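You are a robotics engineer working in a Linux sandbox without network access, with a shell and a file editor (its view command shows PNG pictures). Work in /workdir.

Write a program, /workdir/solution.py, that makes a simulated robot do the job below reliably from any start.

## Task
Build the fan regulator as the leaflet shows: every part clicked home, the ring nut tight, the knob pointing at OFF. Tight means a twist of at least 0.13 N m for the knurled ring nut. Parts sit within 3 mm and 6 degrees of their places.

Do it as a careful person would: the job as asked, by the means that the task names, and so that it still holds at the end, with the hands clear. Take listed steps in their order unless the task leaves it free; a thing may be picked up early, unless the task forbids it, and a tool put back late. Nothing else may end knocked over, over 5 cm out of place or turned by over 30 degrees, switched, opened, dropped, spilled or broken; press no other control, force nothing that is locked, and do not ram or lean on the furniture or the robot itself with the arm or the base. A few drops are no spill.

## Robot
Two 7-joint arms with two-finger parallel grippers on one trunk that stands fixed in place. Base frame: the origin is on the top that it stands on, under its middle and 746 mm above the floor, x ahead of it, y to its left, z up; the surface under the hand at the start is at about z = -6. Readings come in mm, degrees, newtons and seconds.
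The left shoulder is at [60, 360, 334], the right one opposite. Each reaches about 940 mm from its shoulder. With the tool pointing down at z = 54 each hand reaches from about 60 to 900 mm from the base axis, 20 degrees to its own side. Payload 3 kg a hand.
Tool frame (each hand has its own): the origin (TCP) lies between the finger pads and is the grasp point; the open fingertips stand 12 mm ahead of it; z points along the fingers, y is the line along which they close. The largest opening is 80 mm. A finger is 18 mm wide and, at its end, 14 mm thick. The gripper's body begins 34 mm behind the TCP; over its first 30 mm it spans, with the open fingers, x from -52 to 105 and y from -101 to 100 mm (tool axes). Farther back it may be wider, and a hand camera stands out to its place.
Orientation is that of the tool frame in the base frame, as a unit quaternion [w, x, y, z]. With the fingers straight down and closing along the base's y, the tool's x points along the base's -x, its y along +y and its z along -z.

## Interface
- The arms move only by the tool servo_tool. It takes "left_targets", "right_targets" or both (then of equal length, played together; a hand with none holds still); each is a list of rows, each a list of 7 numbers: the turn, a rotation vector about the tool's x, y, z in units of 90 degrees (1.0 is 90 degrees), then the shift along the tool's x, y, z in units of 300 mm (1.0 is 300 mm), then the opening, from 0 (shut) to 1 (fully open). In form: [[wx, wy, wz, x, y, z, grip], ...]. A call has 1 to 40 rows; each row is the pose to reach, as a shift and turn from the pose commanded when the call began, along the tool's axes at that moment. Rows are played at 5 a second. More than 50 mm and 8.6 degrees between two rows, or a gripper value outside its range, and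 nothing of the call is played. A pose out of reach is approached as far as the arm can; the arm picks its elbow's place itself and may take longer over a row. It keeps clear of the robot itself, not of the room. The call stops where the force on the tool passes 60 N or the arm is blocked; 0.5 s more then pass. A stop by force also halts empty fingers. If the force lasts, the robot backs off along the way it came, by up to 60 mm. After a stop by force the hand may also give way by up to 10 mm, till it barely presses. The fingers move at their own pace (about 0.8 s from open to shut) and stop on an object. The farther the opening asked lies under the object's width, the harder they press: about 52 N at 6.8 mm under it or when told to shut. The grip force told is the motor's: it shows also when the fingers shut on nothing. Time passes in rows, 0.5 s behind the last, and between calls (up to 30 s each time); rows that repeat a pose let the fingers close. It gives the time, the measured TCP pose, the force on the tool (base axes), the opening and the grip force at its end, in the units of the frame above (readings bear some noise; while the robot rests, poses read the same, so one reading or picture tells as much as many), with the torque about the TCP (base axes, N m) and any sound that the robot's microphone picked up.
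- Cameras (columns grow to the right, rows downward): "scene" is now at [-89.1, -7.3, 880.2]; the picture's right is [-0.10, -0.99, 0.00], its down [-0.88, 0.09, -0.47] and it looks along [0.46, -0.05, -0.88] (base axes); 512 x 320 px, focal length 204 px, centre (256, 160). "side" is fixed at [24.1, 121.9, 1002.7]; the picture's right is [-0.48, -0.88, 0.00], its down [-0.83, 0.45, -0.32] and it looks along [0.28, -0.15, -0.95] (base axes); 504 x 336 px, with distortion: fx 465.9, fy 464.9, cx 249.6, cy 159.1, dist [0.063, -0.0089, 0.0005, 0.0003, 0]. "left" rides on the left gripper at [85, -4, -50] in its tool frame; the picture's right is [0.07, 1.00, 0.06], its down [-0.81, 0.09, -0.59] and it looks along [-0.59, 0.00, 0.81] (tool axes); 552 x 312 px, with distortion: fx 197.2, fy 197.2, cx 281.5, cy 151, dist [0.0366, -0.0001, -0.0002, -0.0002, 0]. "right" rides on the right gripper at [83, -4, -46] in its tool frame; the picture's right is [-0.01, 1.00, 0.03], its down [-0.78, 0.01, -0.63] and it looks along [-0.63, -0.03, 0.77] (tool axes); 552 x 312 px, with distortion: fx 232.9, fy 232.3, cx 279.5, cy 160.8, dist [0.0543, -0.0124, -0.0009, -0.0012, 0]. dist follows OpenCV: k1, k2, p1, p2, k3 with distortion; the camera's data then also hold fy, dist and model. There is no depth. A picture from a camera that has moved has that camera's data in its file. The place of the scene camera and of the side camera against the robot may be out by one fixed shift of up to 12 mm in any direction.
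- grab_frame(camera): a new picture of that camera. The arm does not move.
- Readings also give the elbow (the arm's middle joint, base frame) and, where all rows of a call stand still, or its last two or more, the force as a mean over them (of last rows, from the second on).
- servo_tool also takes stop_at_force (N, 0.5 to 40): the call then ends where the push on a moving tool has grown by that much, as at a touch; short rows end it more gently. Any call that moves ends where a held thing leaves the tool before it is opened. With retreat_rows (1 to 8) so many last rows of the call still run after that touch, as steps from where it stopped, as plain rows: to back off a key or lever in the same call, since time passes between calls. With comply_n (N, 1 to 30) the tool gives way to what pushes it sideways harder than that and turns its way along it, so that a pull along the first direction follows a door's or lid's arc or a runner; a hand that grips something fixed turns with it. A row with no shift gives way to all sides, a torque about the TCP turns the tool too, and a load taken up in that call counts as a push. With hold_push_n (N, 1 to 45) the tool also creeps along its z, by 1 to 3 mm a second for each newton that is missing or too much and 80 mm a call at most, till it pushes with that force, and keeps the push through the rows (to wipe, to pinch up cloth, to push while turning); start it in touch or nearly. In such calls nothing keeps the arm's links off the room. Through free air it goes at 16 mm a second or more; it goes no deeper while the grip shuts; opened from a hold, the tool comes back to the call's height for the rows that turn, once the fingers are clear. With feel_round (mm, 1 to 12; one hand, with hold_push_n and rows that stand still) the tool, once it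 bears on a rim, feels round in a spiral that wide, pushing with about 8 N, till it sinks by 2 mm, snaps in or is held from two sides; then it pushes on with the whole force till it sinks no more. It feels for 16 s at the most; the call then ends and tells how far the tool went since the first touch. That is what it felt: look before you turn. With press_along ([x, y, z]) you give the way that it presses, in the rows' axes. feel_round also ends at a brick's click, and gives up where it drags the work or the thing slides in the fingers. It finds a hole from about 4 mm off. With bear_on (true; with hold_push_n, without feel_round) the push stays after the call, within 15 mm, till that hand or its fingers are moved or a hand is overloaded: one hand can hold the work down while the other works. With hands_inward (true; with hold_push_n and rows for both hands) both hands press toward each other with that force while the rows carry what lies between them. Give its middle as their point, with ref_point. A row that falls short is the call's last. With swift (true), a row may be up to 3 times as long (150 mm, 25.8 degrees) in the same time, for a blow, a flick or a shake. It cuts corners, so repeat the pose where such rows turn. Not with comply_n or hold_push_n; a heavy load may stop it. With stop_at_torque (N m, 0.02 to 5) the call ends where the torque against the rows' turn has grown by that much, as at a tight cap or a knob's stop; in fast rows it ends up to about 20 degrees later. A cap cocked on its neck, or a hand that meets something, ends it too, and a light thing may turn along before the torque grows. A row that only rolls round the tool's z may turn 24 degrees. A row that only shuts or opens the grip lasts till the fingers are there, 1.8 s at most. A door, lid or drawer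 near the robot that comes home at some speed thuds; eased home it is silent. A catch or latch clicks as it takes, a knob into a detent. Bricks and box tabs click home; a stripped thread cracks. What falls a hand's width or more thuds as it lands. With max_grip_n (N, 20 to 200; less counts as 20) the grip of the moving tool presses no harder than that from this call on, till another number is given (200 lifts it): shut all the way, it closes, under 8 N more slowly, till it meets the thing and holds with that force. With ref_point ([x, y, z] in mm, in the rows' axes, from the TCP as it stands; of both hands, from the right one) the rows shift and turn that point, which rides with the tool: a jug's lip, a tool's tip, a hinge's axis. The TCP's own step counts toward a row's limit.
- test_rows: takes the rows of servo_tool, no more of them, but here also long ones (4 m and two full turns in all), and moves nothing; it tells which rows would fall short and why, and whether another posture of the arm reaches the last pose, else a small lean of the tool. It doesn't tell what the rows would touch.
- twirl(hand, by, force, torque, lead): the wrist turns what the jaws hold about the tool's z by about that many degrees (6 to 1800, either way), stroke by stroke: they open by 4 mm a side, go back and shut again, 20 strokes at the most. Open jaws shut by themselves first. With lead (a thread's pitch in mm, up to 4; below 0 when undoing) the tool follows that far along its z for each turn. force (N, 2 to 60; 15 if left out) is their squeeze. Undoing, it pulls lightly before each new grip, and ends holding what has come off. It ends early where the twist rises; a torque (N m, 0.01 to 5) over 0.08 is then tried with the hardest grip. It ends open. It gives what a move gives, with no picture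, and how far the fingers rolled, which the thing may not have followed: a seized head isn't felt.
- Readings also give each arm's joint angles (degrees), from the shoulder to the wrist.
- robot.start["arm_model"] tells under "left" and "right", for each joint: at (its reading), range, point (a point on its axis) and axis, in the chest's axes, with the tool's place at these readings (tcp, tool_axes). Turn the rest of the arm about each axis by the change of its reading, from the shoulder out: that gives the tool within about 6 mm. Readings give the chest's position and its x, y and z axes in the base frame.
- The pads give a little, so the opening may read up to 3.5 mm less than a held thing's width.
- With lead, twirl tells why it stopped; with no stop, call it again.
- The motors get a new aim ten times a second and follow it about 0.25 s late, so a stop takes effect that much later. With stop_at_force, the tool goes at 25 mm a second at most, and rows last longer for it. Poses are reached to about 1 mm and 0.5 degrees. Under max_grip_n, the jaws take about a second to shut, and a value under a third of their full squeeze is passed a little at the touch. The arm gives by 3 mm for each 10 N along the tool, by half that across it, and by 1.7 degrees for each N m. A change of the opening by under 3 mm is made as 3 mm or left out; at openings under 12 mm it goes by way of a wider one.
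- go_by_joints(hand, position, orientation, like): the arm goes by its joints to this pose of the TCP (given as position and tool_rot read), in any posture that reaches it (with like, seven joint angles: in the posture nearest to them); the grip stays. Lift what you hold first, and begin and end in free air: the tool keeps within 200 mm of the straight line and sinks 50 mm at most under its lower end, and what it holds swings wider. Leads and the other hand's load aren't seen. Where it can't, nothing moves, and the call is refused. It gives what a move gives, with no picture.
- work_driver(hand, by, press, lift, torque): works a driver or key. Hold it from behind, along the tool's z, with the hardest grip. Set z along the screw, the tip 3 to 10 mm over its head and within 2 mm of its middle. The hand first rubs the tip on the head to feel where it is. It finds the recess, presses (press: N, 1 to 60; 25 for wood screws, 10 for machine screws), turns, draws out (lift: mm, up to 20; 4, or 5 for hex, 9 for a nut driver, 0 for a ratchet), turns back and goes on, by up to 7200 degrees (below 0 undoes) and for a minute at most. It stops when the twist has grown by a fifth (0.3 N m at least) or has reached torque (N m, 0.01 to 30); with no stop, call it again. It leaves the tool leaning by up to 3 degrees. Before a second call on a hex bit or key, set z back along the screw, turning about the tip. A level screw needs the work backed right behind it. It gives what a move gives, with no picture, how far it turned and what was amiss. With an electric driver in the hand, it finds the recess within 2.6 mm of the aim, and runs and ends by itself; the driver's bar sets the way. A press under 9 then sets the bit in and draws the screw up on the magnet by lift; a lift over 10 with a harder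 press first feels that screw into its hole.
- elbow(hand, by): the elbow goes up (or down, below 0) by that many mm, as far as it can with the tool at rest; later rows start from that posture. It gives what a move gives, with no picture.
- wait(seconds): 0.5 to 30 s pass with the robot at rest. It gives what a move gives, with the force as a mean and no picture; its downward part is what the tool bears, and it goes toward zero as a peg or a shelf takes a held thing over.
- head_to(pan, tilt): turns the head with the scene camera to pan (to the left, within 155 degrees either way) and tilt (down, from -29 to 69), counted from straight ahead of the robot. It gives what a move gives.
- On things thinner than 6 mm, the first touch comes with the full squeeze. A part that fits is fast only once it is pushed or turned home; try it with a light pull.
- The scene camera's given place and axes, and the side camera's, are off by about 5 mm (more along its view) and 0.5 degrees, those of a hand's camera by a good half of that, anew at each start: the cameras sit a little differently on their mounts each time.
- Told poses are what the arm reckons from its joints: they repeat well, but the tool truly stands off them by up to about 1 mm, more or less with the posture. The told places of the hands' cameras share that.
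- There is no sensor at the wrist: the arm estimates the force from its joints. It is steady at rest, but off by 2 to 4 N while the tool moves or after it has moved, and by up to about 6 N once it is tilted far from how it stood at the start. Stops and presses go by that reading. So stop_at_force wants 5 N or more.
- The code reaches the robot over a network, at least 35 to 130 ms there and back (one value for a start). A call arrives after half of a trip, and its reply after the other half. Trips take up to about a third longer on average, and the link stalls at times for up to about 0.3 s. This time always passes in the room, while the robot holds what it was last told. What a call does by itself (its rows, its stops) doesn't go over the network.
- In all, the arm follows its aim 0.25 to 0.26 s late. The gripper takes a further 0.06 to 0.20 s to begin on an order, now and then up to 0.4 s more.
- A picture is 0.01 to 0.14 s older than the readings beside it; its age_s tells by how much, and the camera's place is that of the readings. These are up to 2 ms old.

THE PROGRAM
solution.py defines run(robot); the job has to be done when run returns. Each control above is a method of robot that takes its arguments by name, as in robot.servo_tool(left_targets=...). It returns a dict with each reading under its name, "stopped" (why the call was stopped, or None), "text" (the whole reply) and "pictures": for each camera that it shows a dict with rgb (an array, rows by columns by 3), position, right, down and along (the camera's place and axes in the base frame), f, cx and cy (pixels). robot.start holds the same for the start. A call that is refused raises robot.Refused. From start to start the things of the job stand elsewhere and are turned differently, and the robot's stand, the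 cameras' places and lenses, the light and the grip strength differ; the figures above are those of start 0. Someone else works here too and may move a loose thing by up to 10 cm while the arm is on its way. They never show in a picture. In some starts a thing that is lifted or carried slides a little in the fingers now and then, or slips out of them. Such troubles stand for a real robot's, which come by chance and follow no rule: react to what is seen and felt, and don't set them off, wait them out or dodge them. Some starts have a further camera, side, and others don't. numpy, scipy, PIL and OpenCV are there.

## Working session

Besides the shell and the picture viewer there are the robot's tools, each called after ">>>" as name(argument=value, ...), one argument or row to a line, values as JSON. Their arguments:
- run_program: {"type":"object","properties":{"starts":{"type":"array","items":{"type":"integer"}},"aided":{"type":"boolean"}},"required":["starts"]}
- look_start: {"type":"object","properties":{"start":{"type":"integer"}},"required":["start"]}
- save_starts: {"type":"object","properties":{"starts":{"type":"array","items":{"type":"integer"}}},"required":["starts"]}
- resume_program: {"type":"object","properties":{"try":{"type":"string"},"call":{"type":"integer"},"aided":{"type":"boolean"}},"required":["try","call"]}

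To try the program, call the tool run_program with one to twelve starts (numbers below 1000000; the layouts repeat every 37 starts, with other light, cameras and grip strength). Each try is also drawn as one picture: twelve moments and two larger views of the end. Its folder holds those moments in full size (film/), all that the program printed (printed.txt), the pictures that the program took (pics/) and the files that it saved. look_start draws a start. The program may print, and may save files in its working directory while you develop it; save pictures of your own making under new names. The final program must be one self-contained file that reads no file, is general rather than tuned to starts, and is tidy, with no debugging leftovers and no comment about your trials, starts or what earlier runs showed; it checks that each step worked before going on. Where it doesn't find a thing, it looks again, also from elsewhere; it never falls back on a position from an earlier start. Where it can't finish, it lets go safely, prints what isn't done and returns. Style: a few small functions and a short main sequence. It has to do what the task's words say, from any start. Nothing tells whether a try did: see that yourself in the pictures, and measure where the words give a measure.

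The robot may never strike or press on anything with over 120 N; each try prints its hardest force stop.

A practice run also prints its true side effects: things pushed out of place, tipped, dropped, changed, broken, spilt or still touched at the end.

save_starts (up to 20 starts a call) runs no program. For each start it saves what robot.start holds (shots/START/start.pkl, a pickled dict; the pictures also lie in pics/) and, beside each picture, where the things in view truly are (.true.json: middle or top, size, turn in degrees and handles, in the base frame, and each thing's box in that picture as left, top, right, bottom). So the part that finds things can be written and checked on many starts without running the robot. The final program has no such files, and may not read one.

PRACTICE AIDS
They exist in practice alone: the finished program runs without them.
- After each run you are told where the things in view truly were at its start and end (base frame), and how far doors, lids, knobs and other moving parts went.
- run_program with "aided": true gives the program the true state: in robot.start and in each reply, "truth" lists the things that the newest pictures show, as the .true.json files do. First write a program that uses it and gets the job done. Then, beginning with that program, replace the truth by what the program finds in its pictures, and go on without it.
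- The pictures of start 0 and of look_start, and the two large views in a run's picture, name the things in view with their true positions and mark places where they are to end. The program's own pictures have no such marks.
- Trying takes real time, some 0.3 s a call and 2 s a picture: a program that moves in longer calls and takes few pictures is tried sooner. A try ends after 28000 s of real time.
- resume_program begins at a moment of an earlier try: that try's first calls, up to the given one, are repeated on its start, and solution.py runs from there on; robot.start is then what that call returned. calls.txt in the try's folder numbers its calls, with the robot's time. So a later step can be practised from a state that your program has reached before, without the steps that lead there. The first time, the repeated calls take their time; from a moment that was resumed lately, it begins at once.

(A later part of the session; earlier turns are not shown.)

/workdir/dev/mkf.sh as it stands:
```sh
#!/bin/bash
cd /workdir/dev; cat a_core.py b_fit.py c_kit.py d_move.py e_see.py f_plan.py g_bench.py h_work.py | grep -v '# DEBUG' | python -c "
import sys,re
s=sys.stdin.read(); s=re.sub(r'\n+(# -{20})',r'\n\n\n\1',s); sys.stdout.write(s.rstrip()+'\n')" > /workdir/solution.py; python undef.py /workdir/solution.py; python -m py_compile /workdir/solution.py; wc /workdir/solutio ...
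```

```bash
cd /workdir/dev && ./mkf.sh && wc /workdir/solution.py && awk 'length>120' /workdir/solution.py | wc -l && grep -n -i "debug\|dbg" /workdir/solution.py | head; python3 -m pyflakes /workdir/solution.py 2>&1 | head
```

```text
 1749 10683 83904 /workdir/solution.py
 1749 10683 83904 /workdir/solution.py
0
python3.13: No module named pyflakes
```

```bash
cd /workdir && sed -n 1,520p solution.py
```

```text
"""Builds the fan regulator as its leaflet shows.

The hands' cameras find each part by its colour and measure it by fitting its shape to
several pictures. Parts that lie on a side are stood up on the mat, then each is set in its
place and pressed home. Lengths are in mm, angles in degrees, poses are 4 x 4 matrices.
"""
import collections
import contextlib
import copy
import functools
import itertools
import re

import cv2
import numpy as np
from scipy.spatial.transform import Rotation

X, Y, Z = np.eye(3)


class Failed(Exception):
    """A step did not work."""


def best(options):
    """Of pairs of a score and an option, the option that scores highest."""
    return max(options, key=lambda pair: pair[0])[1]


# ---------------------------------------------------------------- geometry

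def shift(*offset):
    pose = np.eye(4)
    pose[:3, 3] = offset[0] if len(offset) == 1 else offset
    return pose


def turn(rotvec):
    pose = np.eye(4)
    pose[:3, :3] = cv2.Rodrigues(np.radians(np.asarray(rotvec, float)))[0]
    return pose


def rotvec_of(pose):
    return Rotation.from_matrix(pose[:3, :3]).as_rotvec(degrees=True)


def placed(pose, position):
    """The pose's orientation at another position."""
    return shift(np.asarray(position) - pose[:3, 3]) @ pose


def apply(pose, points):
    return np.asarray(points) @ pose[:3, :3].T + pose[:3, 3]


inv = np.linalg.inv
norm = np.linalg.norm


def unit(v):
    return v / (norm(v, axis=-1, keepdims=True) + 1e-12)


def wrap(angle, about=0.0):
    return (angle - about + 180.0) % 360.0 - 180.0 + about


def bearing(v):
    return np.degrees(np.arctan2(v[1], v[0]))


def angle_between(a, b):
    return np.degrees(np.arccos(np.clip(unit(a) @ unit(b), -1, 1)))


def swing(a, b):
    """The shortest turn that takes direction a to b, as a rotation vector."""
    return unit(np.cross(a, b)) * angle_between(a, b)


def are_near(a, b, mm, degrees):
    return norm(a[:3, 3] - b[:3, 3]) < mm and norm(rotvec_of(inv(a) @ b)) < degrees


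def difference(a, b):
    """The shift and the turn from pose a to b, along the outer axes."""
    return np.r_[b[:3, 3] - a[:3, 3], rotvec_of(b @ inv(a))]


def hand_pose(position, yaw, tilt=0.0):
    """Fingers down, the camera looking along yaw; a positive tilt raises the camera."""
    return shift(position) @ turn(yaw * Z) @ turn((tilt + 180) * Y)


def line(start, goal, step=40.0, share=1.0):
    """Poses from start to goal, or over a share of that way, close enough together to be rows."""
    way, spin = goal[:3, 3] - start[:3, 3], rotvec_of(inv(start) @ goal)
    count = int(max(norm(way) / step, norm(spin) / 7.5)) + 1
    return [shift(way * t) @ start @ turn(spin * t) for t in np.linspace(0, share, count + 1)[1:]]


def through(start, waypoints):
    return [pose for a, b in zip([start] + waypoints, waypoints) for pose in line(a, b)]


# ---------------------------------------------------------------- arms

class View:
    """A picture of a hand's camera, with the tool's pose at that moment."""

    def __init__(self, picture, tool, arm):
        self.tool, self.arm, self.width = tool, arm, arm.width
        self.rgb = np.asarray(picture["rgb"], np.float32)
        self.focal = np.array([picture["f"], picture.get("fy", picture["f"])])
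        self.centre = np.array([picture["cx"], picture["cy"]]) - 0.5
        self.dist = np.asarray(picture.get("dist", np.zeros(5)), float)

    @property
    def camera(self):
        return self.tool @ self.arm.mount

    def project(self, points):
        local = apply(inv(self.camera), points)
        depth = np.maximum(local[..., 2], 1.0)
        x, y = np.clip(local[..., 0] / depth, -2, 2), np.clip(local[..., 1] / depth, -1.2, 1.2)
        k1, k2, p1, p2, k3 = self.dist
        r2 = np.minimum(x * x + y * y, 1.3 * np.sum((self.centre / self.focal) ** 2))
        radial = 1 + r2 * (k1 + r2 * (k2 + r2 * k3))
        bent = [x * radial + 2 * p1 * x * y + p2 * (r2 + 2 * x * x),
                y * radial + 2 * p2 * x * y + p1 * (r2 + 2 * y * y)]
        return np.stack(bent, -1) * self.focal + self.centre

    def rays(self, pixels):
        flat = (np.asarray(pixels, float).reshape(-1, 1, 2) - self.centre) / self.focal
        flat = cv2.undistortPoints(flat, np.eye(3), self.dist)[:, 0]
        return unit(np.c_[flat, np.ones(len(flat))]) @ self.camera[:3, :3].T

    def on_plane(self, pixels, height):
        rays, eye = self.rays(pixels), self.camera[:3, 3]
        return eye + rays * ((height - eye[2]) / np.minimum(rays[:, 2:], -1e-3))


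def camera_pose(picture):
    pose = shift(picture["position"])
    pose[:3, :3] = np.array([picture["right"], picture["down"], picture["along"]]).T
    return pose


class Arm:
    EASY_JOINTS = np.array([[-100, -45, -1, 60, -60, 10, -175], [100, 60, 1, 160, 60, 140, 85]])
    LAST_JOINTS = np.array([[-150, -70, -2, 32, -115, -25, -203], [150, 90, 2, 173, 115, 170, 113]])

    def __init__(self, robot, side, sounds):
        self.robot, self.side, self.sounds = robot, side, sounds
        self.sign = 1 if side == "left" else -1
        model, chest = robot.start["arm_model"][side], robot.start["chest position"]
        self.links = list(zip(np.add(model["point"], chest), np.array(model["axis"]), model["at"]))
        self.shoulder = self.links[0][0]
        self.opening, self.load, self.colour_cast = 80.0, None, np.zeros(3)
        self.note(robot.start)
        self.first_pose = self.pose
        self.mount = self.told_mount = inv(self.pose) @ camera_pose(robot.start["pictures"][side])

    def call(self, control, **arguments):
        try:
            return self.note(getattr(self.robot, control)(**arguments))
        except self.robot.Refused as refusal:
            raise Failed(f"the robot refused a call ({refusal})") from refusal

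    def note(self, reply):
        w, x, y, z = reply[self.side + "_tool_rot"]
        self.pose = shift(reply[self.side + "_position"])
        self.pose[:3, :3] = Rotation.from_quat([x, y, z, w]).as_matrix()
        self.width = reply[self.side + "_width"]
        self.force = np.array(reply[self.side + "_contact_force"])
        self.joints = np.array(reply[self.side + "_joint angles"])
        self.elbow = np.array(reply[self.side + "_elbow"])
        self.sounds += re.findall(r"\w+", str(reply.get("heard") or ""))
        return reply

    @property
    def position(self):
        return self.pose[:3, 3]

    def look(self):
        reply = self.robot.grab_frame(camera=self.side)
        picture = reply["pictures"][self.side]
        return View(picture, camera_pose(picture) @ inv(self.told_mount), self)

    def rows(self, poses):
        rows, spin = [], np.zeros(3)
        for step in inv(self.pose) @ np.array(poses):
            short = rotvec_of(step)
            spin = min(short, short - 360 * unit(short), key=lambda option: norm(option - spin))
            rows.append(np.r_[spin / 90, step[:3, 3] / 300, self.opening / 80].tolist())
        return {self.side + "_targets": rows}

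    def play(self, poses, **options):
        """Runs through the poses; tells what stopped the arm, if anything did."""
        for first in range(0, len(poses), 35):
            batch = line(self.pose, poses[first]) + poses[first + 1:first + 35]
            if stop := self.call("servo_tool", **self.rows(batch[:40]), **options)["stopped"]:
                return stop
        return None

    def is_at(self, pose, mm, degrees):
        return are_near(self.pose, pose, mm, degrees)

    def move(self, goal, step=40.0, **options):
        return self.play(line(self.pose, goal, step), **options)

    def settle(self, goal):
        """Takes out what is left of the way to the goal, bit by bit because short moves overshoot."""
        for _ in range(4):
            if not self.is_at(goal, 0.5, 0.5):
                self.play(line(self.pose, goal, share=0.6))

    def wait(self):
        self.call("wait", seconds=0.5)

    def set_opening(self, opening, most_squeeze=200):
        self.opening = float(np.clip(opening, 0, 80))
        self.play([self.pose], max_grip_n=most_squeeze)

    def can_follow(self, poses):
        poses = poses[::-(len(poses) // 40 + 1)][::-1]
        try:
            reply = self.robot.test_rows(**self.rows(poses))
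        except self.robot.Refused as refusal:
            return False
        return "fall short" not in reply["text"]

    def raise_elbow(self):
        """The elbow drifts sideways as the wrist turns; this brings it up again."""
        out = apply(self.pose, -150 * Z) - self.shoulder
        if abs(unit(np.cross(out, Z)) @ (self.elbow - self.shoulder)) > 90:
            self.call("elbow", hand=self.side, by=150)

    def forward(self, joints):
        """The tool's pose at these joint angles, how it moves with each of them, and the elbow's place."""
        pose, points, axes = np.eye(4), [], []
        for (point, axis, first), angle in zip(self.links, joints):
            points.append(apply(pose, point))
            axes.append(pose[:3, :3] @ axis)
            pose = pose @ shift(point) @ turn((angle - first) * axis) @ shift(-point)
        pose = pose @ self.first_pose
        return pose, np.c_[np.radians(np.cross(axes, pose[:3, 3] - points)), axes].T, points[3]

    def step_toward(self, joints, pose, moving=1):
        """The least turn of the moving joints that takes the tool toward the pose, and how far off it was."""
        reached, slopes, _ = self.forward(joints)
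        slopes, error = slopes * moving, difference(reached, pose)
        step = np.linalg.solve(slopes.T @ slopes + 1e-3 * np.eye(7), slopes.T @ error)
        return step * 30 / max(abs(step).max(), 30), norm(error)

    def postures_along(self, poses):
        """The joint angles that the arm will pick by itself as it runs through the poses."""
        joints = self.joints
        for pose in np.repeat(poses, 2, 0):
            joints = joints + self.step_toward(joints, pose)[0]
            yield joints

    def posture(self, pose):
        """The joint angles that reach the pose with the elbow up, or None."""
        heading = bearing(apply(pose, -150 * Z) - self.shoulder)
        yaw = bearing(-(turn(swing(pose[:3, 2], -Z)) @ pose)[:3, 0])
        joints = np.array([-self.sign * heading, 25, 0, 120, 0, 45, self.sign * (yaw - heading)])
        for _ in range(14):
            step, error = self.step_toward(joints, pose, np.arange(7) != 2)
            if error < 0.3:
                return np.r_[joints[:6], wrap(joints[6], -45)]
            joints = joints + step
        return None

    def strain(self, pose):
        """Zero for an easy pose, about one at a joint's limit, infinite beyond."""
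        joints = self.posture(pose)
        if joints is None:
            return np.inf
        used = np.maximum((joints - self.EASY_JOINTS) / (self.LAST_JOINTS - self.EASY_JOINTS), 0)
        return np.sum(used ** 2) if used.max() < 1 else np.inf

    def sweep(self, start, goal):
        """Poses from start to goal with the joints turning evenly, so that none runs into a limit."""
        first, last = self.posture(start), self.posture(goal)
        if first is None or last is None:
            return line(start, goal)
        fine = [self.forward(joints)[0] for joints in np.linspace(first, last, int(abs(last - first).max() / 1.5) + 2)]
        poses = [start]
        for pose, beyond in zip(fine, fine[1:]):
            if len(line(poses[-1], beyond)) > 1:
                poses.append(pose)
        return poses[1:] + [goal]


# ---------------------------------------------------------------- shapes

def outline(width, depth, radius=0.0, x=0.0, y=0.0):
    """The corners of a rectangle with rounded corners, anticlockwise."""
    steps = np.linspace(0, 90, 7 if radius > 5 else 4) if radius else np.zeros(1)
    steps = steps[:-1] if 2 * radius == width else steps
    corners = []
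    for quarter, signs in enumerate([(1, 1), (-1, 1), (-1, -1), (1, -1)]):
        arc = np.radians(90 * quarter + steps)
        middle = np.multiply(signs, [width / 2 - radius, depth / 2 - radius]) + [x, y]
        corners.append(middle + radius * np.c_[np.cos(arc), np.sin(arc)])
    return np.vstack(corners)


def circle(diameter, x=0.0, y=0.0):
    return outline(diameter, diameter, diameter / 2, x, y)


def ring(corners, height):
    return np.c_[corners, np.full(len(corners), height)]


def rim_edges(corners, face, sides, spacing):
    """Edge samples round a rim: point, direction, both faces' normals, whether it is sharp."""
    steps = np.roll(corners, -1, 0) - corners
    run = np.r_[0, np.cumsum(norm(steps, axis=1))]
    count = max(int(run[-1] / spacing), 8)
    for along in (np.arange(count) + 0.5) * run[-1] / count:
        i = np.searchsorted(run, along) - 1
        if len(corners) > 4 or min(along - run[i], run[i + 1] - along) > 0.8:
            yield np.r_[corners[i] + unit(steps[i]) * (along - run[i]), unit(steps[i]), face, sides[i], 1]


def upright_edges(lower, upper, sides, spacing):
    count = int(norm(upper[0] - lower[0]) / spacing)
    for (i, rise), k in itertools.product(enumerate(upper - lower), range(count)):
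        yield np.r_[lower[i] + rise * (k + 0.5) / count, unit(rise), sides[i - 1], sides[i], len(lower) == 4]


class Shape:
    """Upright convex solids (outline, bottom, top, optional taper) and lines (outline, height) on top faces."""

    def __init__(self, solids, lines=(), spacing=1.5):
        self.edges, self.hulls, self.corners = [], [], []
        for solid in solids:
            self.add(spacing, *solid)
        for corners, height in lines:
            self.edges += rim_edges(ring(corners, height), Z, [Z] * len(corners), spacing)
        self.edges = np.array(self.edges)
        self.low, self.high = np.vstack(self.corners).min(0), np.vstack(self.corners).max(0)

    def add(self, spacing, corners, bottom, top, taper=1.0):
        lower, upper = ring(corners, bottom), ring(taper * corners, top)
        sides = unit(np.cross(np.roll(lower, -1, 0) - lower, upper - lower))
        self.edges += [*rim_edges(upper, Z, sides, spacing), *rim_edges(lower, -Z, sides, spacing),
                       *upright_edges(lower, upper, sides, spacing)]
        self.hulls.append((np.vstack([sides, Z, -Z]), np.r_[np.sum(sides * lower, 1), top, -bottom]))
        self.corners.append(np.vstack([lower, upper]))

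    def distance(self, points):
        """Roughly how far each point is outside the shape."""
        return np.min([(points @ normals.T - offsets).max(-1) for normals, offsets in self.hulls], 0)

    def hides(self, eye, points, margin):
        """Which points the shape, grown by the margin, hides from the eye."""
        hidden = np.zeros(len(points), bool)
        for normals, offsets in self.hulls:
            rate = (points - eye) @ normals.T + 1e-9
            reach = (offsets + margin - normals @ eye) / rate
            hidden |= np.where(rate < 0, reach, 0).max(1) < np.where(rate > 0, reach, 1).min(1)
        return hidden

    def seen_edges(self, eye):
        """The edge samples that show from the eye, and which of them lie on the silhouette."""
        points, sight = self.edges[:, :3], unit(eye - self.edges[:, :3])
        first, second = (np.sum(sight * self.edges[:, k:k + 3], 1) for k in (6, 9))
        outer = (first > 0) != (second > 0)
        seen = outer | (np.minimum(first, second) > 0.2) & (self.edges[:, 12] > 0)
        seen[seen] = ~self.hides(eye, points[seen], -0.1)
        return self.edges[seen], outer[seen]


class Thing:
    """A shape at a pose and a scale."""

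    def __init__(self, shape, pose, scale=1.0):
        self.shape, self.pose, self.scale = shape, pose, scale

    def at(self, pose):
        return Thing(self.shape, pose, self.scale)

    def like(self, shape):
        return Thing(shape, self.pose, self.scale)

    @property
    def position(self):
        return self.pose[:3, 3]

    def outer(self, points):
        return apply(self.pose, np.multiply(points, self.scale))

    def inner(self, points):
        return apply(inv(self.pose), points) / self.scale

    def frame(self, *offset):
        """The pose at a point of the shape."""
        return placed(self.pose, self.outer(np.hstack(offset)))

    def corners(self):
        return self.outer(np.vstack(self.shape.corners))

    def distance(self, points):
        return self.shape.distance(self.inner(points)) * self.scale

    def hides(self, eye, points, margin=1.0):
        return self.shape.hides(self.inner(eye), self.inner(points), margin)


FINGER = Shape([(outline(18, 14, y=7), -6, 12), (outline(20, 13, y=14), -16, -6),
                (outline(21, 18, y=18), -36, -16)], spacing=3)


def fingers(tool, width):
    return [Thing(FINGER, tool @ turn(flip * Z) @ shift(width / 2 * Y)) for flip in (0, 180)]


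# ---------------------------------------------------------------- fitting shapes to pictures

def sample(image, pixels):
    flat = np.asarray(pixels, np.float32).reshape(-1, pixels.shape[-2], 2)
    values = cv2.remap(image, flat, None, cv2.INTER_LINEAR, borderMode=cv2.BORDER_REPLICATE)
    return values.reshape(pixels.shape[:-1] + image.shape[2:])


def in_sight(view, points, others=()):
    """Which points are in the picture and not behind the fingers or other things."""
    pixels = view.project(points)
    seen = np.all((pixels > 4) & (pixels < np.array(view.rgb.shape[1::-1]) - 5), 1)
    for thing in [*fingers(view.tool, view.width), *others]:
        seen[seen] = ~thing.hides(view.camera[:3, 3], points[seen])
    return seen


def edge_normals(view, thing, edges):
    """Where the edge samples fall in the picture, and the directions across them there."""
    pixels = view.project(thing.outer(edges[:, :3]))
    along = unit(view.project(thing.outer(edges[:, :3] + 0.5 * edges[:, 3:6])) - pixels)
    return pixels, along[:, ::-1] * [1, -1]


def contrast_of(step):
    """The size of a step in colour, a change of hue counting for more than one of brightness."""
    return norm(step - 0.5 * step.mean(-1, keepdims=True), axis=-1)


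def slid(view, pixels, normals, reach):
    """The edge samples shifted and enlarged together, within reach, to lie best on the picture's edges."""
    spread = pixels - pixels.mean(0)
    ways = np.stack([0 * pixels + [1, 0], 0 * pixels + [0, 1], spread / max(abs(spread).max(), 8 * reach)], -1)
    amounts = np.array(list(itertools.product(np.linspace(-reach, reach, 11), repeat=3)))
    some = slice(None, None, len(pixels) // 200 + 1)
    places, across = pixels[some] + np.moveaxis(ways[some] @ amounts.T, -1, 0), normals[some] * max(reach / 7, 1)
    step = sample(view.rgb, places + across) - sample(view.rgb, places - across)
    return pixels + ways @ amounts[np.argmax(np.sqrt(contrast_of(step)).sum(1))]


def match_edges(view, thing, reach, others):
    """For each edge sample in sight: its point, the picture's edge within reach of it, its normal and contrast."""
    edges, _ = thing.shape.seen_edges(thing.inner(view.camera[:3, 3]))
    edges = edges[in_sight(view, thing.outer(edges[:, :3]), others)]
    pixels, normals = edge_normals(view, thing, edges)
    if not len(edges):
        return edges[:, :3], pixels, normals, np.zeros(0)
    if reach > 4:
        pixels, reach = slid(view, pixels, normals, reach), 2.5
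    offsets = np.arange(-reach - 1.25, reach + 1.26, 0.25)
    lines = pixels[:, None] + offsets[:, None] * normals[:, None]
    beside = (normals[:, ::-1] * [1, -1])[:, None]
    profile = sum(sample(view.rgb, lines + k * beside) for k in (-1, 0, 1)) / 3
    contrast, offsets = cv2.GaussianBlur(contrast_of(profile[:, 6:] - profile[:, :-6]), (5, 1), 1.2), offsets[3:-3]
    before, middle, after = contrast[:, :-2], contrast[:, 1:-1], contrast[:, 2:]
    peaks = np.where((middle >= before) & (middle > after), middle, 0)
    peak = np.arange(len(edges)), np.argmax(peaks * np.exp(-(offsets[1:-1] / reach) ** 2), 1)
    fine = (after[peak] - before[peak]) / np.maximum(2 * middle[peak] - before[peak] - after[peak], 1e-3)
    offset = offsets[1:-1][peak[1]] + 0.125 * np.clip(fine, -1, 1)
    return edges[:, :3], pixels + offset[:, None] * normals, normals, peaks[peak]


def nudged(pose, change):
    """The pose shifted and turned about its own origin, both along the outer axes."""
    return placed(turn(change[3:6]) @ pose, pose[:3, 3] + change[:3])


def fit(thing, views, slack, reaches=(4, 3, 2, 1.5, 1.5), others=()):
    """Moves a thing onto its edges in the views; gives it and the share of its edges that were found.

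    The slack tells how far each of these may be off: position (3), turn (3), and optionally
    scale (1) and the camera's position (3) and turn (3) on the hand, which is then corrected.
    """
    slack = np.r_[slack, np.zeros(13 - len(slack))]
    arm, mount, state = views[0].arm, views[0].arm.mount, np.zeros(13)

    def changed(state):
        change = state * slack
        arm.mount = nudged(mount, change[7:])
        return Thing(thing.shape, nudged(thing.pose, change), thing.scale + change[6])

    def misses(state):
        moved = changed(state)
        return np.concatenate([np.sum((view.project(moved.outer(points)) - found) * normals, 1)
                               for view, (points, found, normals, _) in zip(views, matches)])

    for reach in reaches:
        moved = changed(state)
        matches = [match_edges(view, moved, reach, others) for view in views]
        trust = np.clip(np.concatenate([match[3] for match in matches]) / 12, 0, 1) ** 2
        miss = misses(state)
        slopes = np.stack([(misses(state + 0.01 * axis) - miss) / 0.01 if free else 0 * miss
                           for axis, free in zip(np.eye(13), slack)], 1)
        step = np.zeros(13)
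        for _ in range(6):
            weighted = slopes.T * trust / (1 + ((miss + slopes @ step) / (0.3 * reach)) ** 2)
            step = -np.linalg.solve(weighted @ slopes + np.eye(13), weighted @ miss + state)
        state = state + step
```

>>> run_program(
  starts=[3000,3001,3002,3003,3004,3005,3006,3007,3008,3009,3010,3011],
)

```text
start 3000: the program ran to its end; ended at 1750 s after 1044 calls; force stops 0; side effects: none; picture: runs/074_start3000/film.png
truly, at the start (base frame, mm): dial plate middle [369.0, -245.0, 20.0], turned 9.0 degrees; circuit board middle [407.0, 241.0, 21.0], turned -96.0 degrees; rotary switch middle [268.0, 202.0, 19.0], turned -10.0 degrees; large capacitor middle [248.0, 369.0, 9.0], turned 174.0 degrees; medium capacitor middle [512.0, 216.0, 0.0], turned 64.0 degrees; small capacitor middle [350.0, 276.0, 10.0], turned 64.0 degrees; ceramic resistor middle [413.0, -288.0, 11.0], turned 89.0 degrees; terminal block middle [196.0, 24.0, 0.0], turned 25.0 degrees; regulator cover middle [446.0, -89.0, 23.0], turned -77.0 degrees; knurled ring nut middle [221.0, -271.0, 10.0], turned -21.0 degrees; regulator knob middle [193.0, -124.0, 10.0], turned 113.0 degrees; fan regulator leaflet middle [615.0, 12.0, 127.0], turned -97.0 degrees; regulator base middle [352.0, 38.0, 16.0], turned -96.0 degrees; yellow link plug middle [230.0, -471.0, 0.0], turned 39.0 degrees; regulator kit board middle [342.0, 39.0, 7.0], turned -96.0 degrees
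truly, at the end (base frame, mm): dial plate middle [352.0, 37.0, 46.0], turned -95.0 degrees; circuit board middle [352.0, 37.0, 21.0], turned -96.0 degrees; rotary switch middle [352.0, 37.0, 45.0], turned 84.0 degrees; large capacitor middle [355.0, 64.0, 30.0], turned 84.0 degrees; medium capacitor middle [356.0, 81.0, 29.0], turned -96.0 degrees; small capacitor middle [350.0, 14.0, 28.0], turned 83.0 degrees; ceramic resistor middle [349.0, 2.0, 28.0], turned 84.0 degrees; terminal block middle [347.0, -11.0, 28.0], turned 84.0 degrees; regulator cover middle [352.0, 37.0, 31.0], turned -95.0 degrees; knurled ring nut middle [352.0, 37.0, 52.0], turned 139.0 degrees; regulator knob middle [352.0, 37.0, 66.0], turned -95.0 degrees
Looking again: the terminal block is not where it seemed to be.
Looking again: the ring nut is not where it seemed to be.

start 3001: the program ran to its end; ended at 1688 s after 1008 calls; force stops 1, the hardest at 60 N; side effects: none; picture: runs/074_start3001/film.png
truly, at the start (base frame, mm): dial plate middle [330.0, -228.0, 18.0], turned 159.0 degrees; circuit board middle [411.0, 231.0, 19.0], turned 98.0 degrees; rotary switch middle [272.0, 229.0, 17.0], turned 121.0 degrees; large capacitor middle [379.0, 344.0, 11.0], turned -56.0 degrees; medium capacitor middle [325.0, 236.0, 10.0], turned -47.0 degrees; small capacitor middle [275.0, 63.0, 9.0], turned -19.0 degrees; ceramic resistor middle [158.0, -123.0, -2.0], turned -102.0 degrees; terminal block middle [187.0, 104.0, -2.0], turned -71.0 degrees; regulator cover middle [355.0, -124.0, 21.0], turned 66.0 degrees; knurled ring nut middle [177.0, -321.0, -3.0], turned 21.0 degrees; regulator knob middle [182.0, 3.0, 2.0], turned -88.0 degrees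; fan regulator leaflet middle [567.0, -41.0, 126.0], turned -98.0 degrees; regulator base middle [333.0, 40.0, 14.0], turned -101.0 degrees; regulator kit board middle [324.0, 42.0, 5.0], turned -101.0 degrees
truly, at the end (base frame, mm): dial plate middle [334.0, 41.0, 43.0], turned -101.0 degrees; circuit board middle [334.0, 41.0, 19.0], turned -102.0 degrees; rotary switch middle [334.0, 41.0, 42.0], turned 77.0 degrees; large capacitor middle [339.0, 66.0, 27.0], turned -101.0 degrees; medium capacitor middle [343.0, 82.0, 26.0], turned -102.0 degrees; small capacitor middle [330.0, 19.0, 25.0], turned 78.0 degrees; ceramic resistor middle [327.0, 7.0, 26.0], turned 78.0 degrees; terminal block middle [325.0, -5.0, 26.0], turned -100.0 degrees; regulator cover middle [334.0, 41.0, 29.0], turned -101.0 degrees; knurled ring nut middle [334.0, 41.0, 49.0], turned -22.0 degrees; regulator knob middle [334.0, 41.0, 63.0], turned -100.0 degrees

start 3002: the program ran to its end; ended at 1604 s after 954 calls; force stops 0; side effects: none; picture: runs/074_start3002/film.png
truly, at the start (base frame, mm): dial plate middle [361.0, -286.0, 20.0], turned 155.0 degrees; circuit board middle [424.0, 197.0, 20.0], turned 53.0 degrees; rotary switch middle [390.0, 297.0, 19.0], turned -36.0 degrees; large capacitor middle [457.0, 287.0, 12.0], turned 128.0 degrees; medium capacitor middle [286.0, 34.0, 11.0], turned 106.0 degrees; small capacitor middle [473.0, 74.0, 10.0], turned 63.0 degrees; ceramic resistor middle [338.0, -334.0, 10.0], turned -121.0 degrees; terminal block middle [435.0, -10.0, 11.0], turned -134.0 degrees; regulator cover middle [369.0, -146.0, 23.0], turned 4.0 degrees; knurled ring nut middle [243.0, -227.0, 9.0], turned -22.0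 degrees; regulator knob middle [184.0, -81.0, 3.0], turned -75.0 degrees; fan regulator leaflet middle [594.0, -31.0, 126.0], turned -95.0 degrees; regulator base middle [358.0, -4.0, 16.0], turned -98.0 degrees; regulator kit board middle [348.0, -3.0, 6.0], turned -98.0 degrees; yellow link lead middle [207.0, -526.0, -4.0]
truly, at the end (base frame, mm): dial plate middle [358.0, -5.0, 46.0], turned -98.0 degrees; circuit board middle [358.0, -5.0, 21.0], turned -98.0 degrees; rotary switch middle [358.0, -5.0, 45.0], turned 82.0 degrees; large capacitor middle [362.0, 22.0, 29.0], turned 81.0 degrees; medium capacitor middle [365.0, 39.0, 28.0], turned -98.0 degrees; small capacitor middle [355.0, -28.0, 27.0], turned -99.0 degrees; ceramic resistor middle [353.0, -41.0, 28.0], turned 82.0 degrees; terminal block middle [351.0, -54.0, 28.0], turned -98.0 degrees; regulator cover middle [358.0, -5.0, 31.0], turned -98.0 degrees; knurled ring nut middle [358.0, -5.0, 52.0], turned -25.0 degrees; regulator knob middle [358.0, -5.0, 67.0], turned -95.0 degrees
Looking again: the hand met something on its way down.

start 3003: the program ran to its end; ended at 1727 s after 1008 calls; force stops 0; side effects: none; picture: runs/074_start3003/film.png
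truly, at the start (base frame, mm): dial plate middle [362.0, -90.0, 19.0], turned -165.0 degrees; circuit board middle [347.0, 386.0, 20.0], turned -72.0 degrees; rotary switch middle [238.0, 340.0, 18.0], turned 46.0 degrees; large capacitor middle [351.0, 501.0, 11.0], turned 39.0 degrees; medium capacitor middle [373.0, 270.0, 10.0], turned 173.0 degrees; small capacitor middle [378.0, 303.0, 9.0], turned -112.0 degrees; ceramic resistor middle [192.0, 11.0, 10.0], turned 173.0 degrees; terminal block middle [156.0, 167.0, -1.0], turned 53.0 degrees; regulator cover middle [361.0, 60.0, 22.0], turned 4.0 degrees; knurled ring nut middle [178.0, -98.0, 3.0], turned -88.0 degrees; regulator knob middle [149.0, 36.0, 3.0], turned 165.0 degrees; fan regulator leaflet middle [557.0, 176.0, 127.0], turned -91.0 degrees; regulator base middle [309.0, 181.0, 15.0], turned -89.0 degrees; regulator kit board middle [300.0, 181.0, 6.0], turned -89.0 degrees
truly, at the end (base frame, mm): dial plate middle [309.0, 181.0, 44.0], turned -92.0 degrees; circuit board middle [309.0, 182.0, 20.0], turned -89.0 degrees; rotary switch middle [309.0, 182.0, 43.0], turned -89.0 degrees; large capacitor middle [309.0, 207.0, 28.0], turned -88.0 degrees; medium capacitor middle [308.0, 224.0, 27.0], turned -89.0 degrees; small capacitor middle [310.0, 159.0, 26.0], turned 90.0 degrees; ceramic resistor middle [310.0, 147.0, 26.0], turned -89.0 degrees; terminal block middle [311.0, 135.0, 26.0], turned 91.0 degrees; regulator cover middle [309.0, 182.0, 29.0], turned -89.0 degrees; knurled ring nut middle [309.0, 182.0, 50.0], turned 152.0 degrees; regulator knob middle [309.0, 182.0, 63.0], turned -87.0 degrees

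start 3004: the program ran to its end; ended at 1795 s after 1029 calls; force stops 1, the hardest at 61 N; side effects: none; picture: runs/074_start3004/film.png
truly, at the start (base frame, mm): dial plate middle [400.0, -202.0, 20.0], turned 156.0 degrees; circuit board middle [426.0, 257.0, 21.0], turned -88.0 degrees; rotary switch middle [298.0, 304.0, 19.0], turned -173.0 degrees; large capacitor middle [295.0, 362.0, 12.0], turned -15.0 degrees; medium capacitor middle [350.0, 202.0, 11.0], turned -107.0 degrees; small capacitor middle [253.0, 89.0, 10.0], turned 178.0 degrees; ceramic resistor middle [272.0, 27.0, 11.0], turned 8.0 degrees; terminal block middle [335.0, 157.0, 11.0], turned -174.0 degrees; regulator cover middle [455.0, -52.0, 23.0], turned -56.0 degrees; knurled ring nut middle [227.0, -261.0, 6.0], turned -18.0 degrees; regulator knob middle [238.0, -152.0, 15.0], turned 0.0 degrees; fan regulator leaflet middle [610.0, 2.0, 128.0], turned -92.0 degrees; regulator base middle [371.0, 60.0, 16.0], turned -94.0 degrees; regulator kit board middle [362.0, 61.0, 7.0], turned -94.0 degrees
truly, at the end (base frame, mm): dial plate middle [372.0, 60.0, 45.0], turned -93.0 degrees; circuit board middle [371.0, 61.0, 21.0], turned -93.0 degrees; rotary switch middle [371.0, 61.0, 44.0], turned 86.0 degrees; large capacitor middle [373.0, 86.0, 29.0], turned 87.0 degrees; medium capacitor middle [374.0, 102.0, 28.0], turned 87.0 degrees; small capacitor middle [370.0, 38.0, 27.0], turned 87.0 degrees; ceramic resistor middle [369.0, 27.0, 27.0], turned 87.0 degrees; terminal block middle [369.0, 14.0, 27.0], turned 88.0 degrees; regulator cover middle [371.0, 61.0, 30.0], turned -94.0 degrees; knurled ring nut middle [371.0, 61.0, 51.0], turned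 63.0 degrees; regulator knob middle [371.0, 61.0, 64.0], turned -93.0 degrees
Looking again: the robot refused a call (it found no way there; nothing moved).

start 3005: the program ran to its end; ended at 2053 s after 1174 calls; force stops 0; side effects: none; picture: runs/074_start3005/film.png
truly, at the start (base frame, mm): dial plate middle [316.0, -251.0, 16.0], turned -165.0 degrees; circuit board middle [409.0, 209.0, 17.0], turned 108.0 degrees; rotary switch middle [261.0, 28.0, 15.0], turned 114.0 degrees; large capacitor middle [256.0, 98.0, 8.0], turned 105.0 degrees; medium capacitor middle [361.0, 103.0, 7.0], turned -163.0 degrees; small capacitor middle [252.0, -249.0, 6.0], turned 41.0 degrees; ceramic resistor middle [188.0, 95.0, -5.0], turned -85.0 degrees; terminal block middle [451.0, 140.0, 7.0], turned 4.0 degrees; regulator cover middle [338.0, -134.0, 19.0], turned -165.0 degrees; knurled ring nut middle [107.0, -251.0, -6.0], turned -89.0 degrees; regulator knob middle [151.0, -17.0, -1.0], turned 71.0 degrees; fan regulator leaflet middle [573.0, -46.0, 123.0], turned -106.0 degrees; regulator base middle [328.0, 22.0, 12.0], turned -102.0 degrees; regulator kit board middle [319.0, 24.0, 2.0], turned -102.0 degrees
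truly, at the end (base frame, mm): dial plate middle [329.0, 21.0, 42.0], turned -103.0 degrees; circuit board middle [329.0, 21.0, 17.0], turned -103.0 degrees; rotary switch middle [329.0, 21.0, 40.0], turned -103.0 degrees; large capacitor middle [335.0, 47.0, 25.0], turned -103.0 degrees; medium capacitor middle [338.0, 63.0, 24.0], turned 77.0 degrees; small capacitor middle [324.0, -1.0, 23.0], turned -103.0 degrees; ceramic resistor middle [321.0, -13.0, 23.0], turned -102.0 degrees; terminal block middle [318.0, -25.0, 23.0], turned 78.0 degrees; regulator cover middle [329.0, 21.0, 27.0], turned -103.0 degrees; knurled ring nut middle [329.0, 21.0, 47.0], turned 139.0 degrees; regulator knob middle [329.0, 21.0, 61.0], turned -104.0 degrees
Looking again: the part can't be carried there.
Looking again: the part slipped out.

start 3006: the program ran to its end; ended at 1575 s after 880 calls; force stops 0; side effects: none; picture: runs/074_start3006/film.png
truly, at the start (base frame, mm): dial plate middle [388.0, -193.0, 20.0], turned -148.0 degrees; circuit board middle [413.0, 289.0, 21.0], turned 93.0 degrees; rotary switch middle [280.0, 339.0, 19.0], turned -106.0 degrees; large capacitor middle [436.0, 375.0, 12.0], turned -75.0 degrees; medium capacitor middle [291.0, -230.0, 11.0], turned -105.0 degrees; small capacitor middle [371.0, 206.0, 10.0], turned 142.0 degrees; ceramic resistor middle [359.0, -273.0, -1.0], turned 145.0 degrees; terminal block middle [304.0, 228.0, 11.0], turned 118.0 degrees; regulator cover middle [434.0, -42.0, 23.0], turned -92.0 degrees; knurled ring nut middle [252.0, -175.0, 10.0], turned 173.0 degrees; regulator knob middle [255.0, 36.0, 15.0], turned 41.0 degrees; fan regulator leaflet middle [582.0, 28.0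, 127.0], turned -94.0 degrees; yellow link lead middle [224.0, -459.0, -3.0]; regulator base middle [361.0, 89.0, 16.0], turned -94.0 degrees; yellow link plug middle [181.0, -399.0, -1.0], turned 50.0 degrees; regulator kit board middle [351.0, 90.0, 6.0], turned -94.0 degrees
truly, at the end (base frame, mm): dial plate middle [361.0, 89.0, 46.0], turned -95.0 degrees; circuit board middle [361.0, 90.0, 21.0], turned -94.0 degrees; rotary switch middle [361.0, 90.0, 44.0], turned 85.0 degrees; large capacitor middle [363.0, 116.0, 29.0], turned -94.0 degrees; medium capacitor middle [365.0, 133.0, 28.0], turned -95.0 degrees; small capacitor middle [359.0, 67.0, 27.0], turned 86.0 degrees; ceramic resistor middle [358.0, 55.0, 27.0], turned -94.0 degrees; terminal block middle [357.0, 42.0, 27.0], turned 86.0 degrees; regulator cover middle [361.0, 90.0, 31.0], turned -94.0 degrees; knurled ring nut middle [361.0, 90.0, 52.0], turned -173.0 degrees; regulator knob middle [361.0, 90.0, 66.0], turned -97.0 degrees

start 3007: the program ran to its end; ended at 1617 s after 977 calls; force stops 0; side effects: none; picture: runs/074_start3007/film.png
truly, at the start (base frame, mm): dial plate middle [413.0, -269.0, 19.0], turned 18.0 degrees; circuit board middle [353.0, 221.0, 20.0], turned -96.0 degrees; rotary switch middle [269.0, 294.0, 18.0], turned -19.0 degrees; large capacitor middle [273.0, 255.0, 12.0], turned -153.0 degrees; medium capacitor middle [267.0, -2.0, 11.0], turned 116.0 degrees; small capacitor middle [217.0, -1.0, 10.0], turned -138.0 degrees; ceramic resistor middle [180.0, -91.0, -2.0], turned -38.0 degrees; terminal block middle [380.0, 119.0, 11.0], turned 173.0 degrees; regulator cover middle [345.0, -139.0, 23.0], turned 104.0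 degrees; knurled ring nut middle [200.0, -295.0, -3.0], turned 130.0 degrees; regulator knob middle [199.0, -175.0, 3.0], turned -9.0 degrees; fan regulator leaflet middle [564.0, 84.0, 126.0], turned -83.0 degrees; regulator base middle [332.0, 5.0, 16.0], turned -84.0 degrees; regulator kit board middle [322.0, 5.0, 6.0], turned -84.0 degrees; yellow link plug middle [304.0, -471.0, -1.0], turned 59.0 degrees; yellow link lead middle [367.0, -549.0, -4.0]
truly, at the end (base frame, mm): dial plate middle [331.0, 5.0, 46.0], turned -84.0 degrees; circuit board middle [332.0, 5.0, 20.0], turned -84.0 degrees; rotary switch middle [332.0, 5.0, 45.0], turned -84.0 degrees; large capacitor middle [329.0, 32.0, 29.0], turned 96.0 degrees; medium capacitor middle [327.0, 49.0, 28.0], turned -84.0 degrees; small capacitor middle [334.0, -18.0, 27.0], turned 96.0 degrees; ceramic resistor middle [336.0, -31.0, 27.0], turned -84.0 degrees; terminal block middle [337.0, -44.0, 27.0], turned -85.0 degrees; regulator cover middle [332.0, 5.0, 31.0], turned -84.0 degrees; knurled ring nut middle [332.0, 5.0, 52.0], turned -105.0 degrees; regulator knob middle [332.0, 5.0, 67.0], turned -84.0 degrees

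start 3008: the program ran to its end; ended at 1634 s after 988 calls; force stops 0; side effects: none; picture: runs/074_start3008/film.png
truly, at the start (base frame, mm): dial plate middle [363.0, -270.0, 23.0], turned 167.0 degrees; circuit board middle [414.0, 219.0, 24.0], turned 72.0 degrees; rotary switch middle [429.0, 316.0, 22.0], turned -64.0 degrees; large capacitor middle [267.0, -1.0, 15.0], turned -88.0 degrees; medium capacitor middle [318.0, 197.0, 14.0], turned -100.0 degrees; small capacitor middle [276.0, -290.0, 14.0], turned 31.0 degrees; ceramic resistor middle [441.0, -308.0, 6.0], turned -50.0 degrees; terminal block middle [441.0, 12.0, 14.0], turned -56.0 degrees; regulator cover middle [361.0, -135.0, 27.0], turned -86.0 degrees; knurled ring nut middle [190.0, -234.0, 13.0], turned -44.0 degrees; regulator knob middle [226.0, -115.0, 18.0], turned -152.0 degrees; fan regulator leaflet middle [590.0, -24.0, 130.0], turned -100.0 degrees; regulator base middle [347.0, 16.0, 19.0], turned -98.0 degrees; regulator kit board middle [338.0, 17.0, 10.0], turned -98.0 degrees
truly, at the end (base frame, mm): dial plate middle [348.0, 15.0, 50.0], turned -99.0 degrees; circuit board middle [348.0, 16.0, 24.0], turned -98.0 degrees; rotary switch middle [348.0, 16.0, 49.0], turned -98.0 degrees; large capacitor middle [352.0, 42.0, 33.0], turned -98.0 degrees; medium capacitor middle [354.0, 59.0, 32.0], turned -99.0 degrees; small capacitor middle [345.0, -8.0, 31.0], turned 82.0 degrees; ceramic resistor middle [343.0, -20.0, 31.0], turned -98.0 degrees; terminal block middle [341.0, -33.0, 31.0], turned -98.0 degrees; regulator cover middle [348.0, 16.0, 35.0], turned -98.0 degrees; knurled ring nut middle [348.0, 16.0, 56.0], turned 72.0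 degrees; regulator knob middle [348.0, 16.0, 70.0], turned -100.0 degrees
Looking again: the part did not come up with the hand.

start 3009: the program ran to its end; ended at 2250 s after 1280 calls; force stops 0; side effects: none; picture: runs/074_start3009/film.png
truly, at the start (base frame, mm): dial plate middle [327.0, -275.0, 17.0], turned -169.0 degrees; circuit board middle [430.0, 211.0, 18.0], turned -119.0 degrees; rotary switch middle [400.0, 339.0, 16.0], turned 123.0 degrees; large capacitor middle [348.0, 277.0, 9.0], turned 146.0 degrees; medium capacitor middle [352.0, 146.0, 8.0], turned -66.0 degrees; small capacitor middle [255.0, -108.0, 7.0], turned -79.0 degrees; ceramic resistor middle [251.0, -61.0, 8.0], turned 2.0 degrees; terminal block middle [249.0, -315.0, 8.0], turned -114.0 degrees; regulator cover middle [337.0, -144.0, 20.0], turned -131.0 degrees; knurled ring nut middle [206.0, -256.0, 7.0], turned 172.0 degrees; regulator knob middle [166.0, -126.0, 7.0], turned -135.0 degrees; fan regulator leaflet middle [585.0, -100.0, 124.0], turned -103.0 degrees; regulator base middle [345.0, 9.0, 13.0], turned -103.0 degrees; regulator kit board middle [335.0, 11.0, 3.0], turned -103.0 degrees
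truly, at the end (base frame, mm): dial plate middle [345.0, 8.0, 44.0], turned -103.0 degrees; circuit board middle [345.0, 8.0, 18.0], turned -103.0 degrees; rotary switch middle [345.0, 8.0, 42.0], turned -104.0 degrees; large capacitor middle [351.0, 34.0, 27.0], turned 77.0 degrees; medium capacitor middle [355.0, 51.0, 26.0], turned -103.0 degrees; small capacitor middle [340.0, -15.0, 25.0], turned 78.0 degrees; ceramic resistor middle [337.0, -27.0, 25.0], turned -103.0 degrees; terminal block middle [334.0, -40.0, 25.0], turned 77.0 degrees; regulator cover middle [345.0, 8.0, 28.0], turned -103.0 degrees; knurled ring nut middle [345.0, 8.0, 50.0], turned -103.0 degrees; regulator knob middle [345.0, 8.0, 64.0], turned -104.0 degrees
Looking again: the part slipped out.
Looking again: the part slipped out.

start 3010: the program ran to its end; ended at 1656 s after 969 calls; force stops 0; side effects: none; picture: runs/074_start3010/film.png
truly, at the start (base frame, mm): dial plate middle [405.0, -231.0, 22.0], turned -6.0 degrees; circuit board middle [342.0, 227.0, 23.0], turned 108.0 degrees; rotary switch middle [387.0, 260.0, 21.0], turned -174.0 degrees; large capacitor middle [192.0, 375.0, 4.0], turned 51.0 degrees; medium capacitor middle [430.0, 24.0, 14.0], turned 9.0 degrees; small capacitor middle [371.0, 150.0, 13.0], turned 50.0 degrees; ceramic resistor middle [173.0, -13.0, 2.0], turned 174.0 degrees; terminal block middle [349.0, -348.0, 3.0], turned 53.0 degrees; regulator cover middle [402.0, -112.0, 25.0], turned 103.0 degrees; knurled ring nut middle [299.0, -366.0, 2.0], turned -80.0 degrees; regulator knob middle [231.0, -196.0, 18.0], turned -1.0 degrees; fan regulator leaflet middle [580.0, 7.0, 131.0], turned -79.0 degrees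; yellow link lead middle [301.0, -456.0, 0.0]; yellow link plug middle [258.0, -509.0, 3.0], turned 114.0 degrees
truly, at the end (base frame, mm): dial plate middle [326.0, 23.0, 48.0], turned -83.0 degrees; circuit board middle [326.0, 23.0, 23.0], turned -83.0 degrees; rotary switch middle [326.0, 23.0, 46.0], turned -83.0 degrees; large capacitor middle [323.0, 48.0, 31.0], turned 97.0 degrees; medium capacitor middle [321.0, 64.0, 30.0], turned 97.0 degrees; small capacitor middle [329.0, 0.0, 29.0], turned -83.0 degrees; ceramic resistor middle [330.0, -11.0, 30.0], turned 98.0 degrees; terminal block middle [332.0, -24.0, 30.0], turned -82.0 degrees; regulator cover middle [326.0, 23.0, 33.0], turned -83.0 degrees; knurled ring nut middle [326.0, 23.0, 53.0], turned 178.0 degrees; regulator knob middle [326.0, 23.0, 67.0], turned -84.0 degrees

start 3011: the program ran to its end; ended at 1687 s after 982 calls; force stops 0; side effects: none; picture: runs/074_start3011/film.png
truly, at the start (base frame, mm): dial plate middle [363.0, -208.0, 19.0], turned 167.0 degrees; circuit board middle [389.0, 277.0, 20.0], turned 95.0 degrees; rotary switch middle [261.0, 144.0, 18.0], turned 81.0 degrees; large capacitor middle [317.0, 368.0, 11.0], turned -27.0 degrees; medium capacitor middle [442.0, 100.0, 10.0], turned -28.0 degrees; small capacitor middle [255.0, -48.0, 9.0], turned -114.0 degrees; ceramic resistor middle [264.0, 72.0, 9.0], turned -18.0 degrees; terminal block middle [321.0, 165.0, 10.0], turned -8.0 degrees; regulator cover middle [375.0, -98.0, 22.0], turned 94.0 degrees; knurled ring nut middle [251.0, -243.0, 9.0], turned -54.0 degrees; regulator knob middle [220.0, 21.0, 14.0], turned 133.0 degrees; fan regulator leaflet middle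 [584.0, 93.0, 126.0], turned -90.0 degrees; regulator base middle [331.0, 73.0, 15.0], turned -94.0 degrees; regulator kit board middle [321.0, 74.0, 5.0], turned -94.0 degrees
truly, at the end (base frame, mm): dial plate middle [332.0, 72.0, 45.0], turned -94.0 degrees; circuit board middle [332.0, 72.0, 20.0], turned -94.0 degrees; rotary switch middle [332.0, 72.0, 44.0], turned -94.0 degrees; large capacitor middle [334.0, 98.0, 28.0], turned -94.0 degrees; medium capacitor middle [335.0, 116.0, 27.0], turned -94.0 degrees; small capacitor middle [330.0, 49.0, 26.0], turned 86.0 degrees; ceramic resistor middle [329.0, 36.0, 27.0], turned -94.0 degrees; terminal block middle [329.0, 23.0, 27.0], turned 86.0 degrees; regulator cover middle [332.0, 72.0, 30.0], turned -94.0 degrees; knurled ring nut middle [332.0, 72.0, 51.0], turned -158.0 degrees; regulator knob middle [332.0, 72.0, 65.0], turned -94.0 degrees
```

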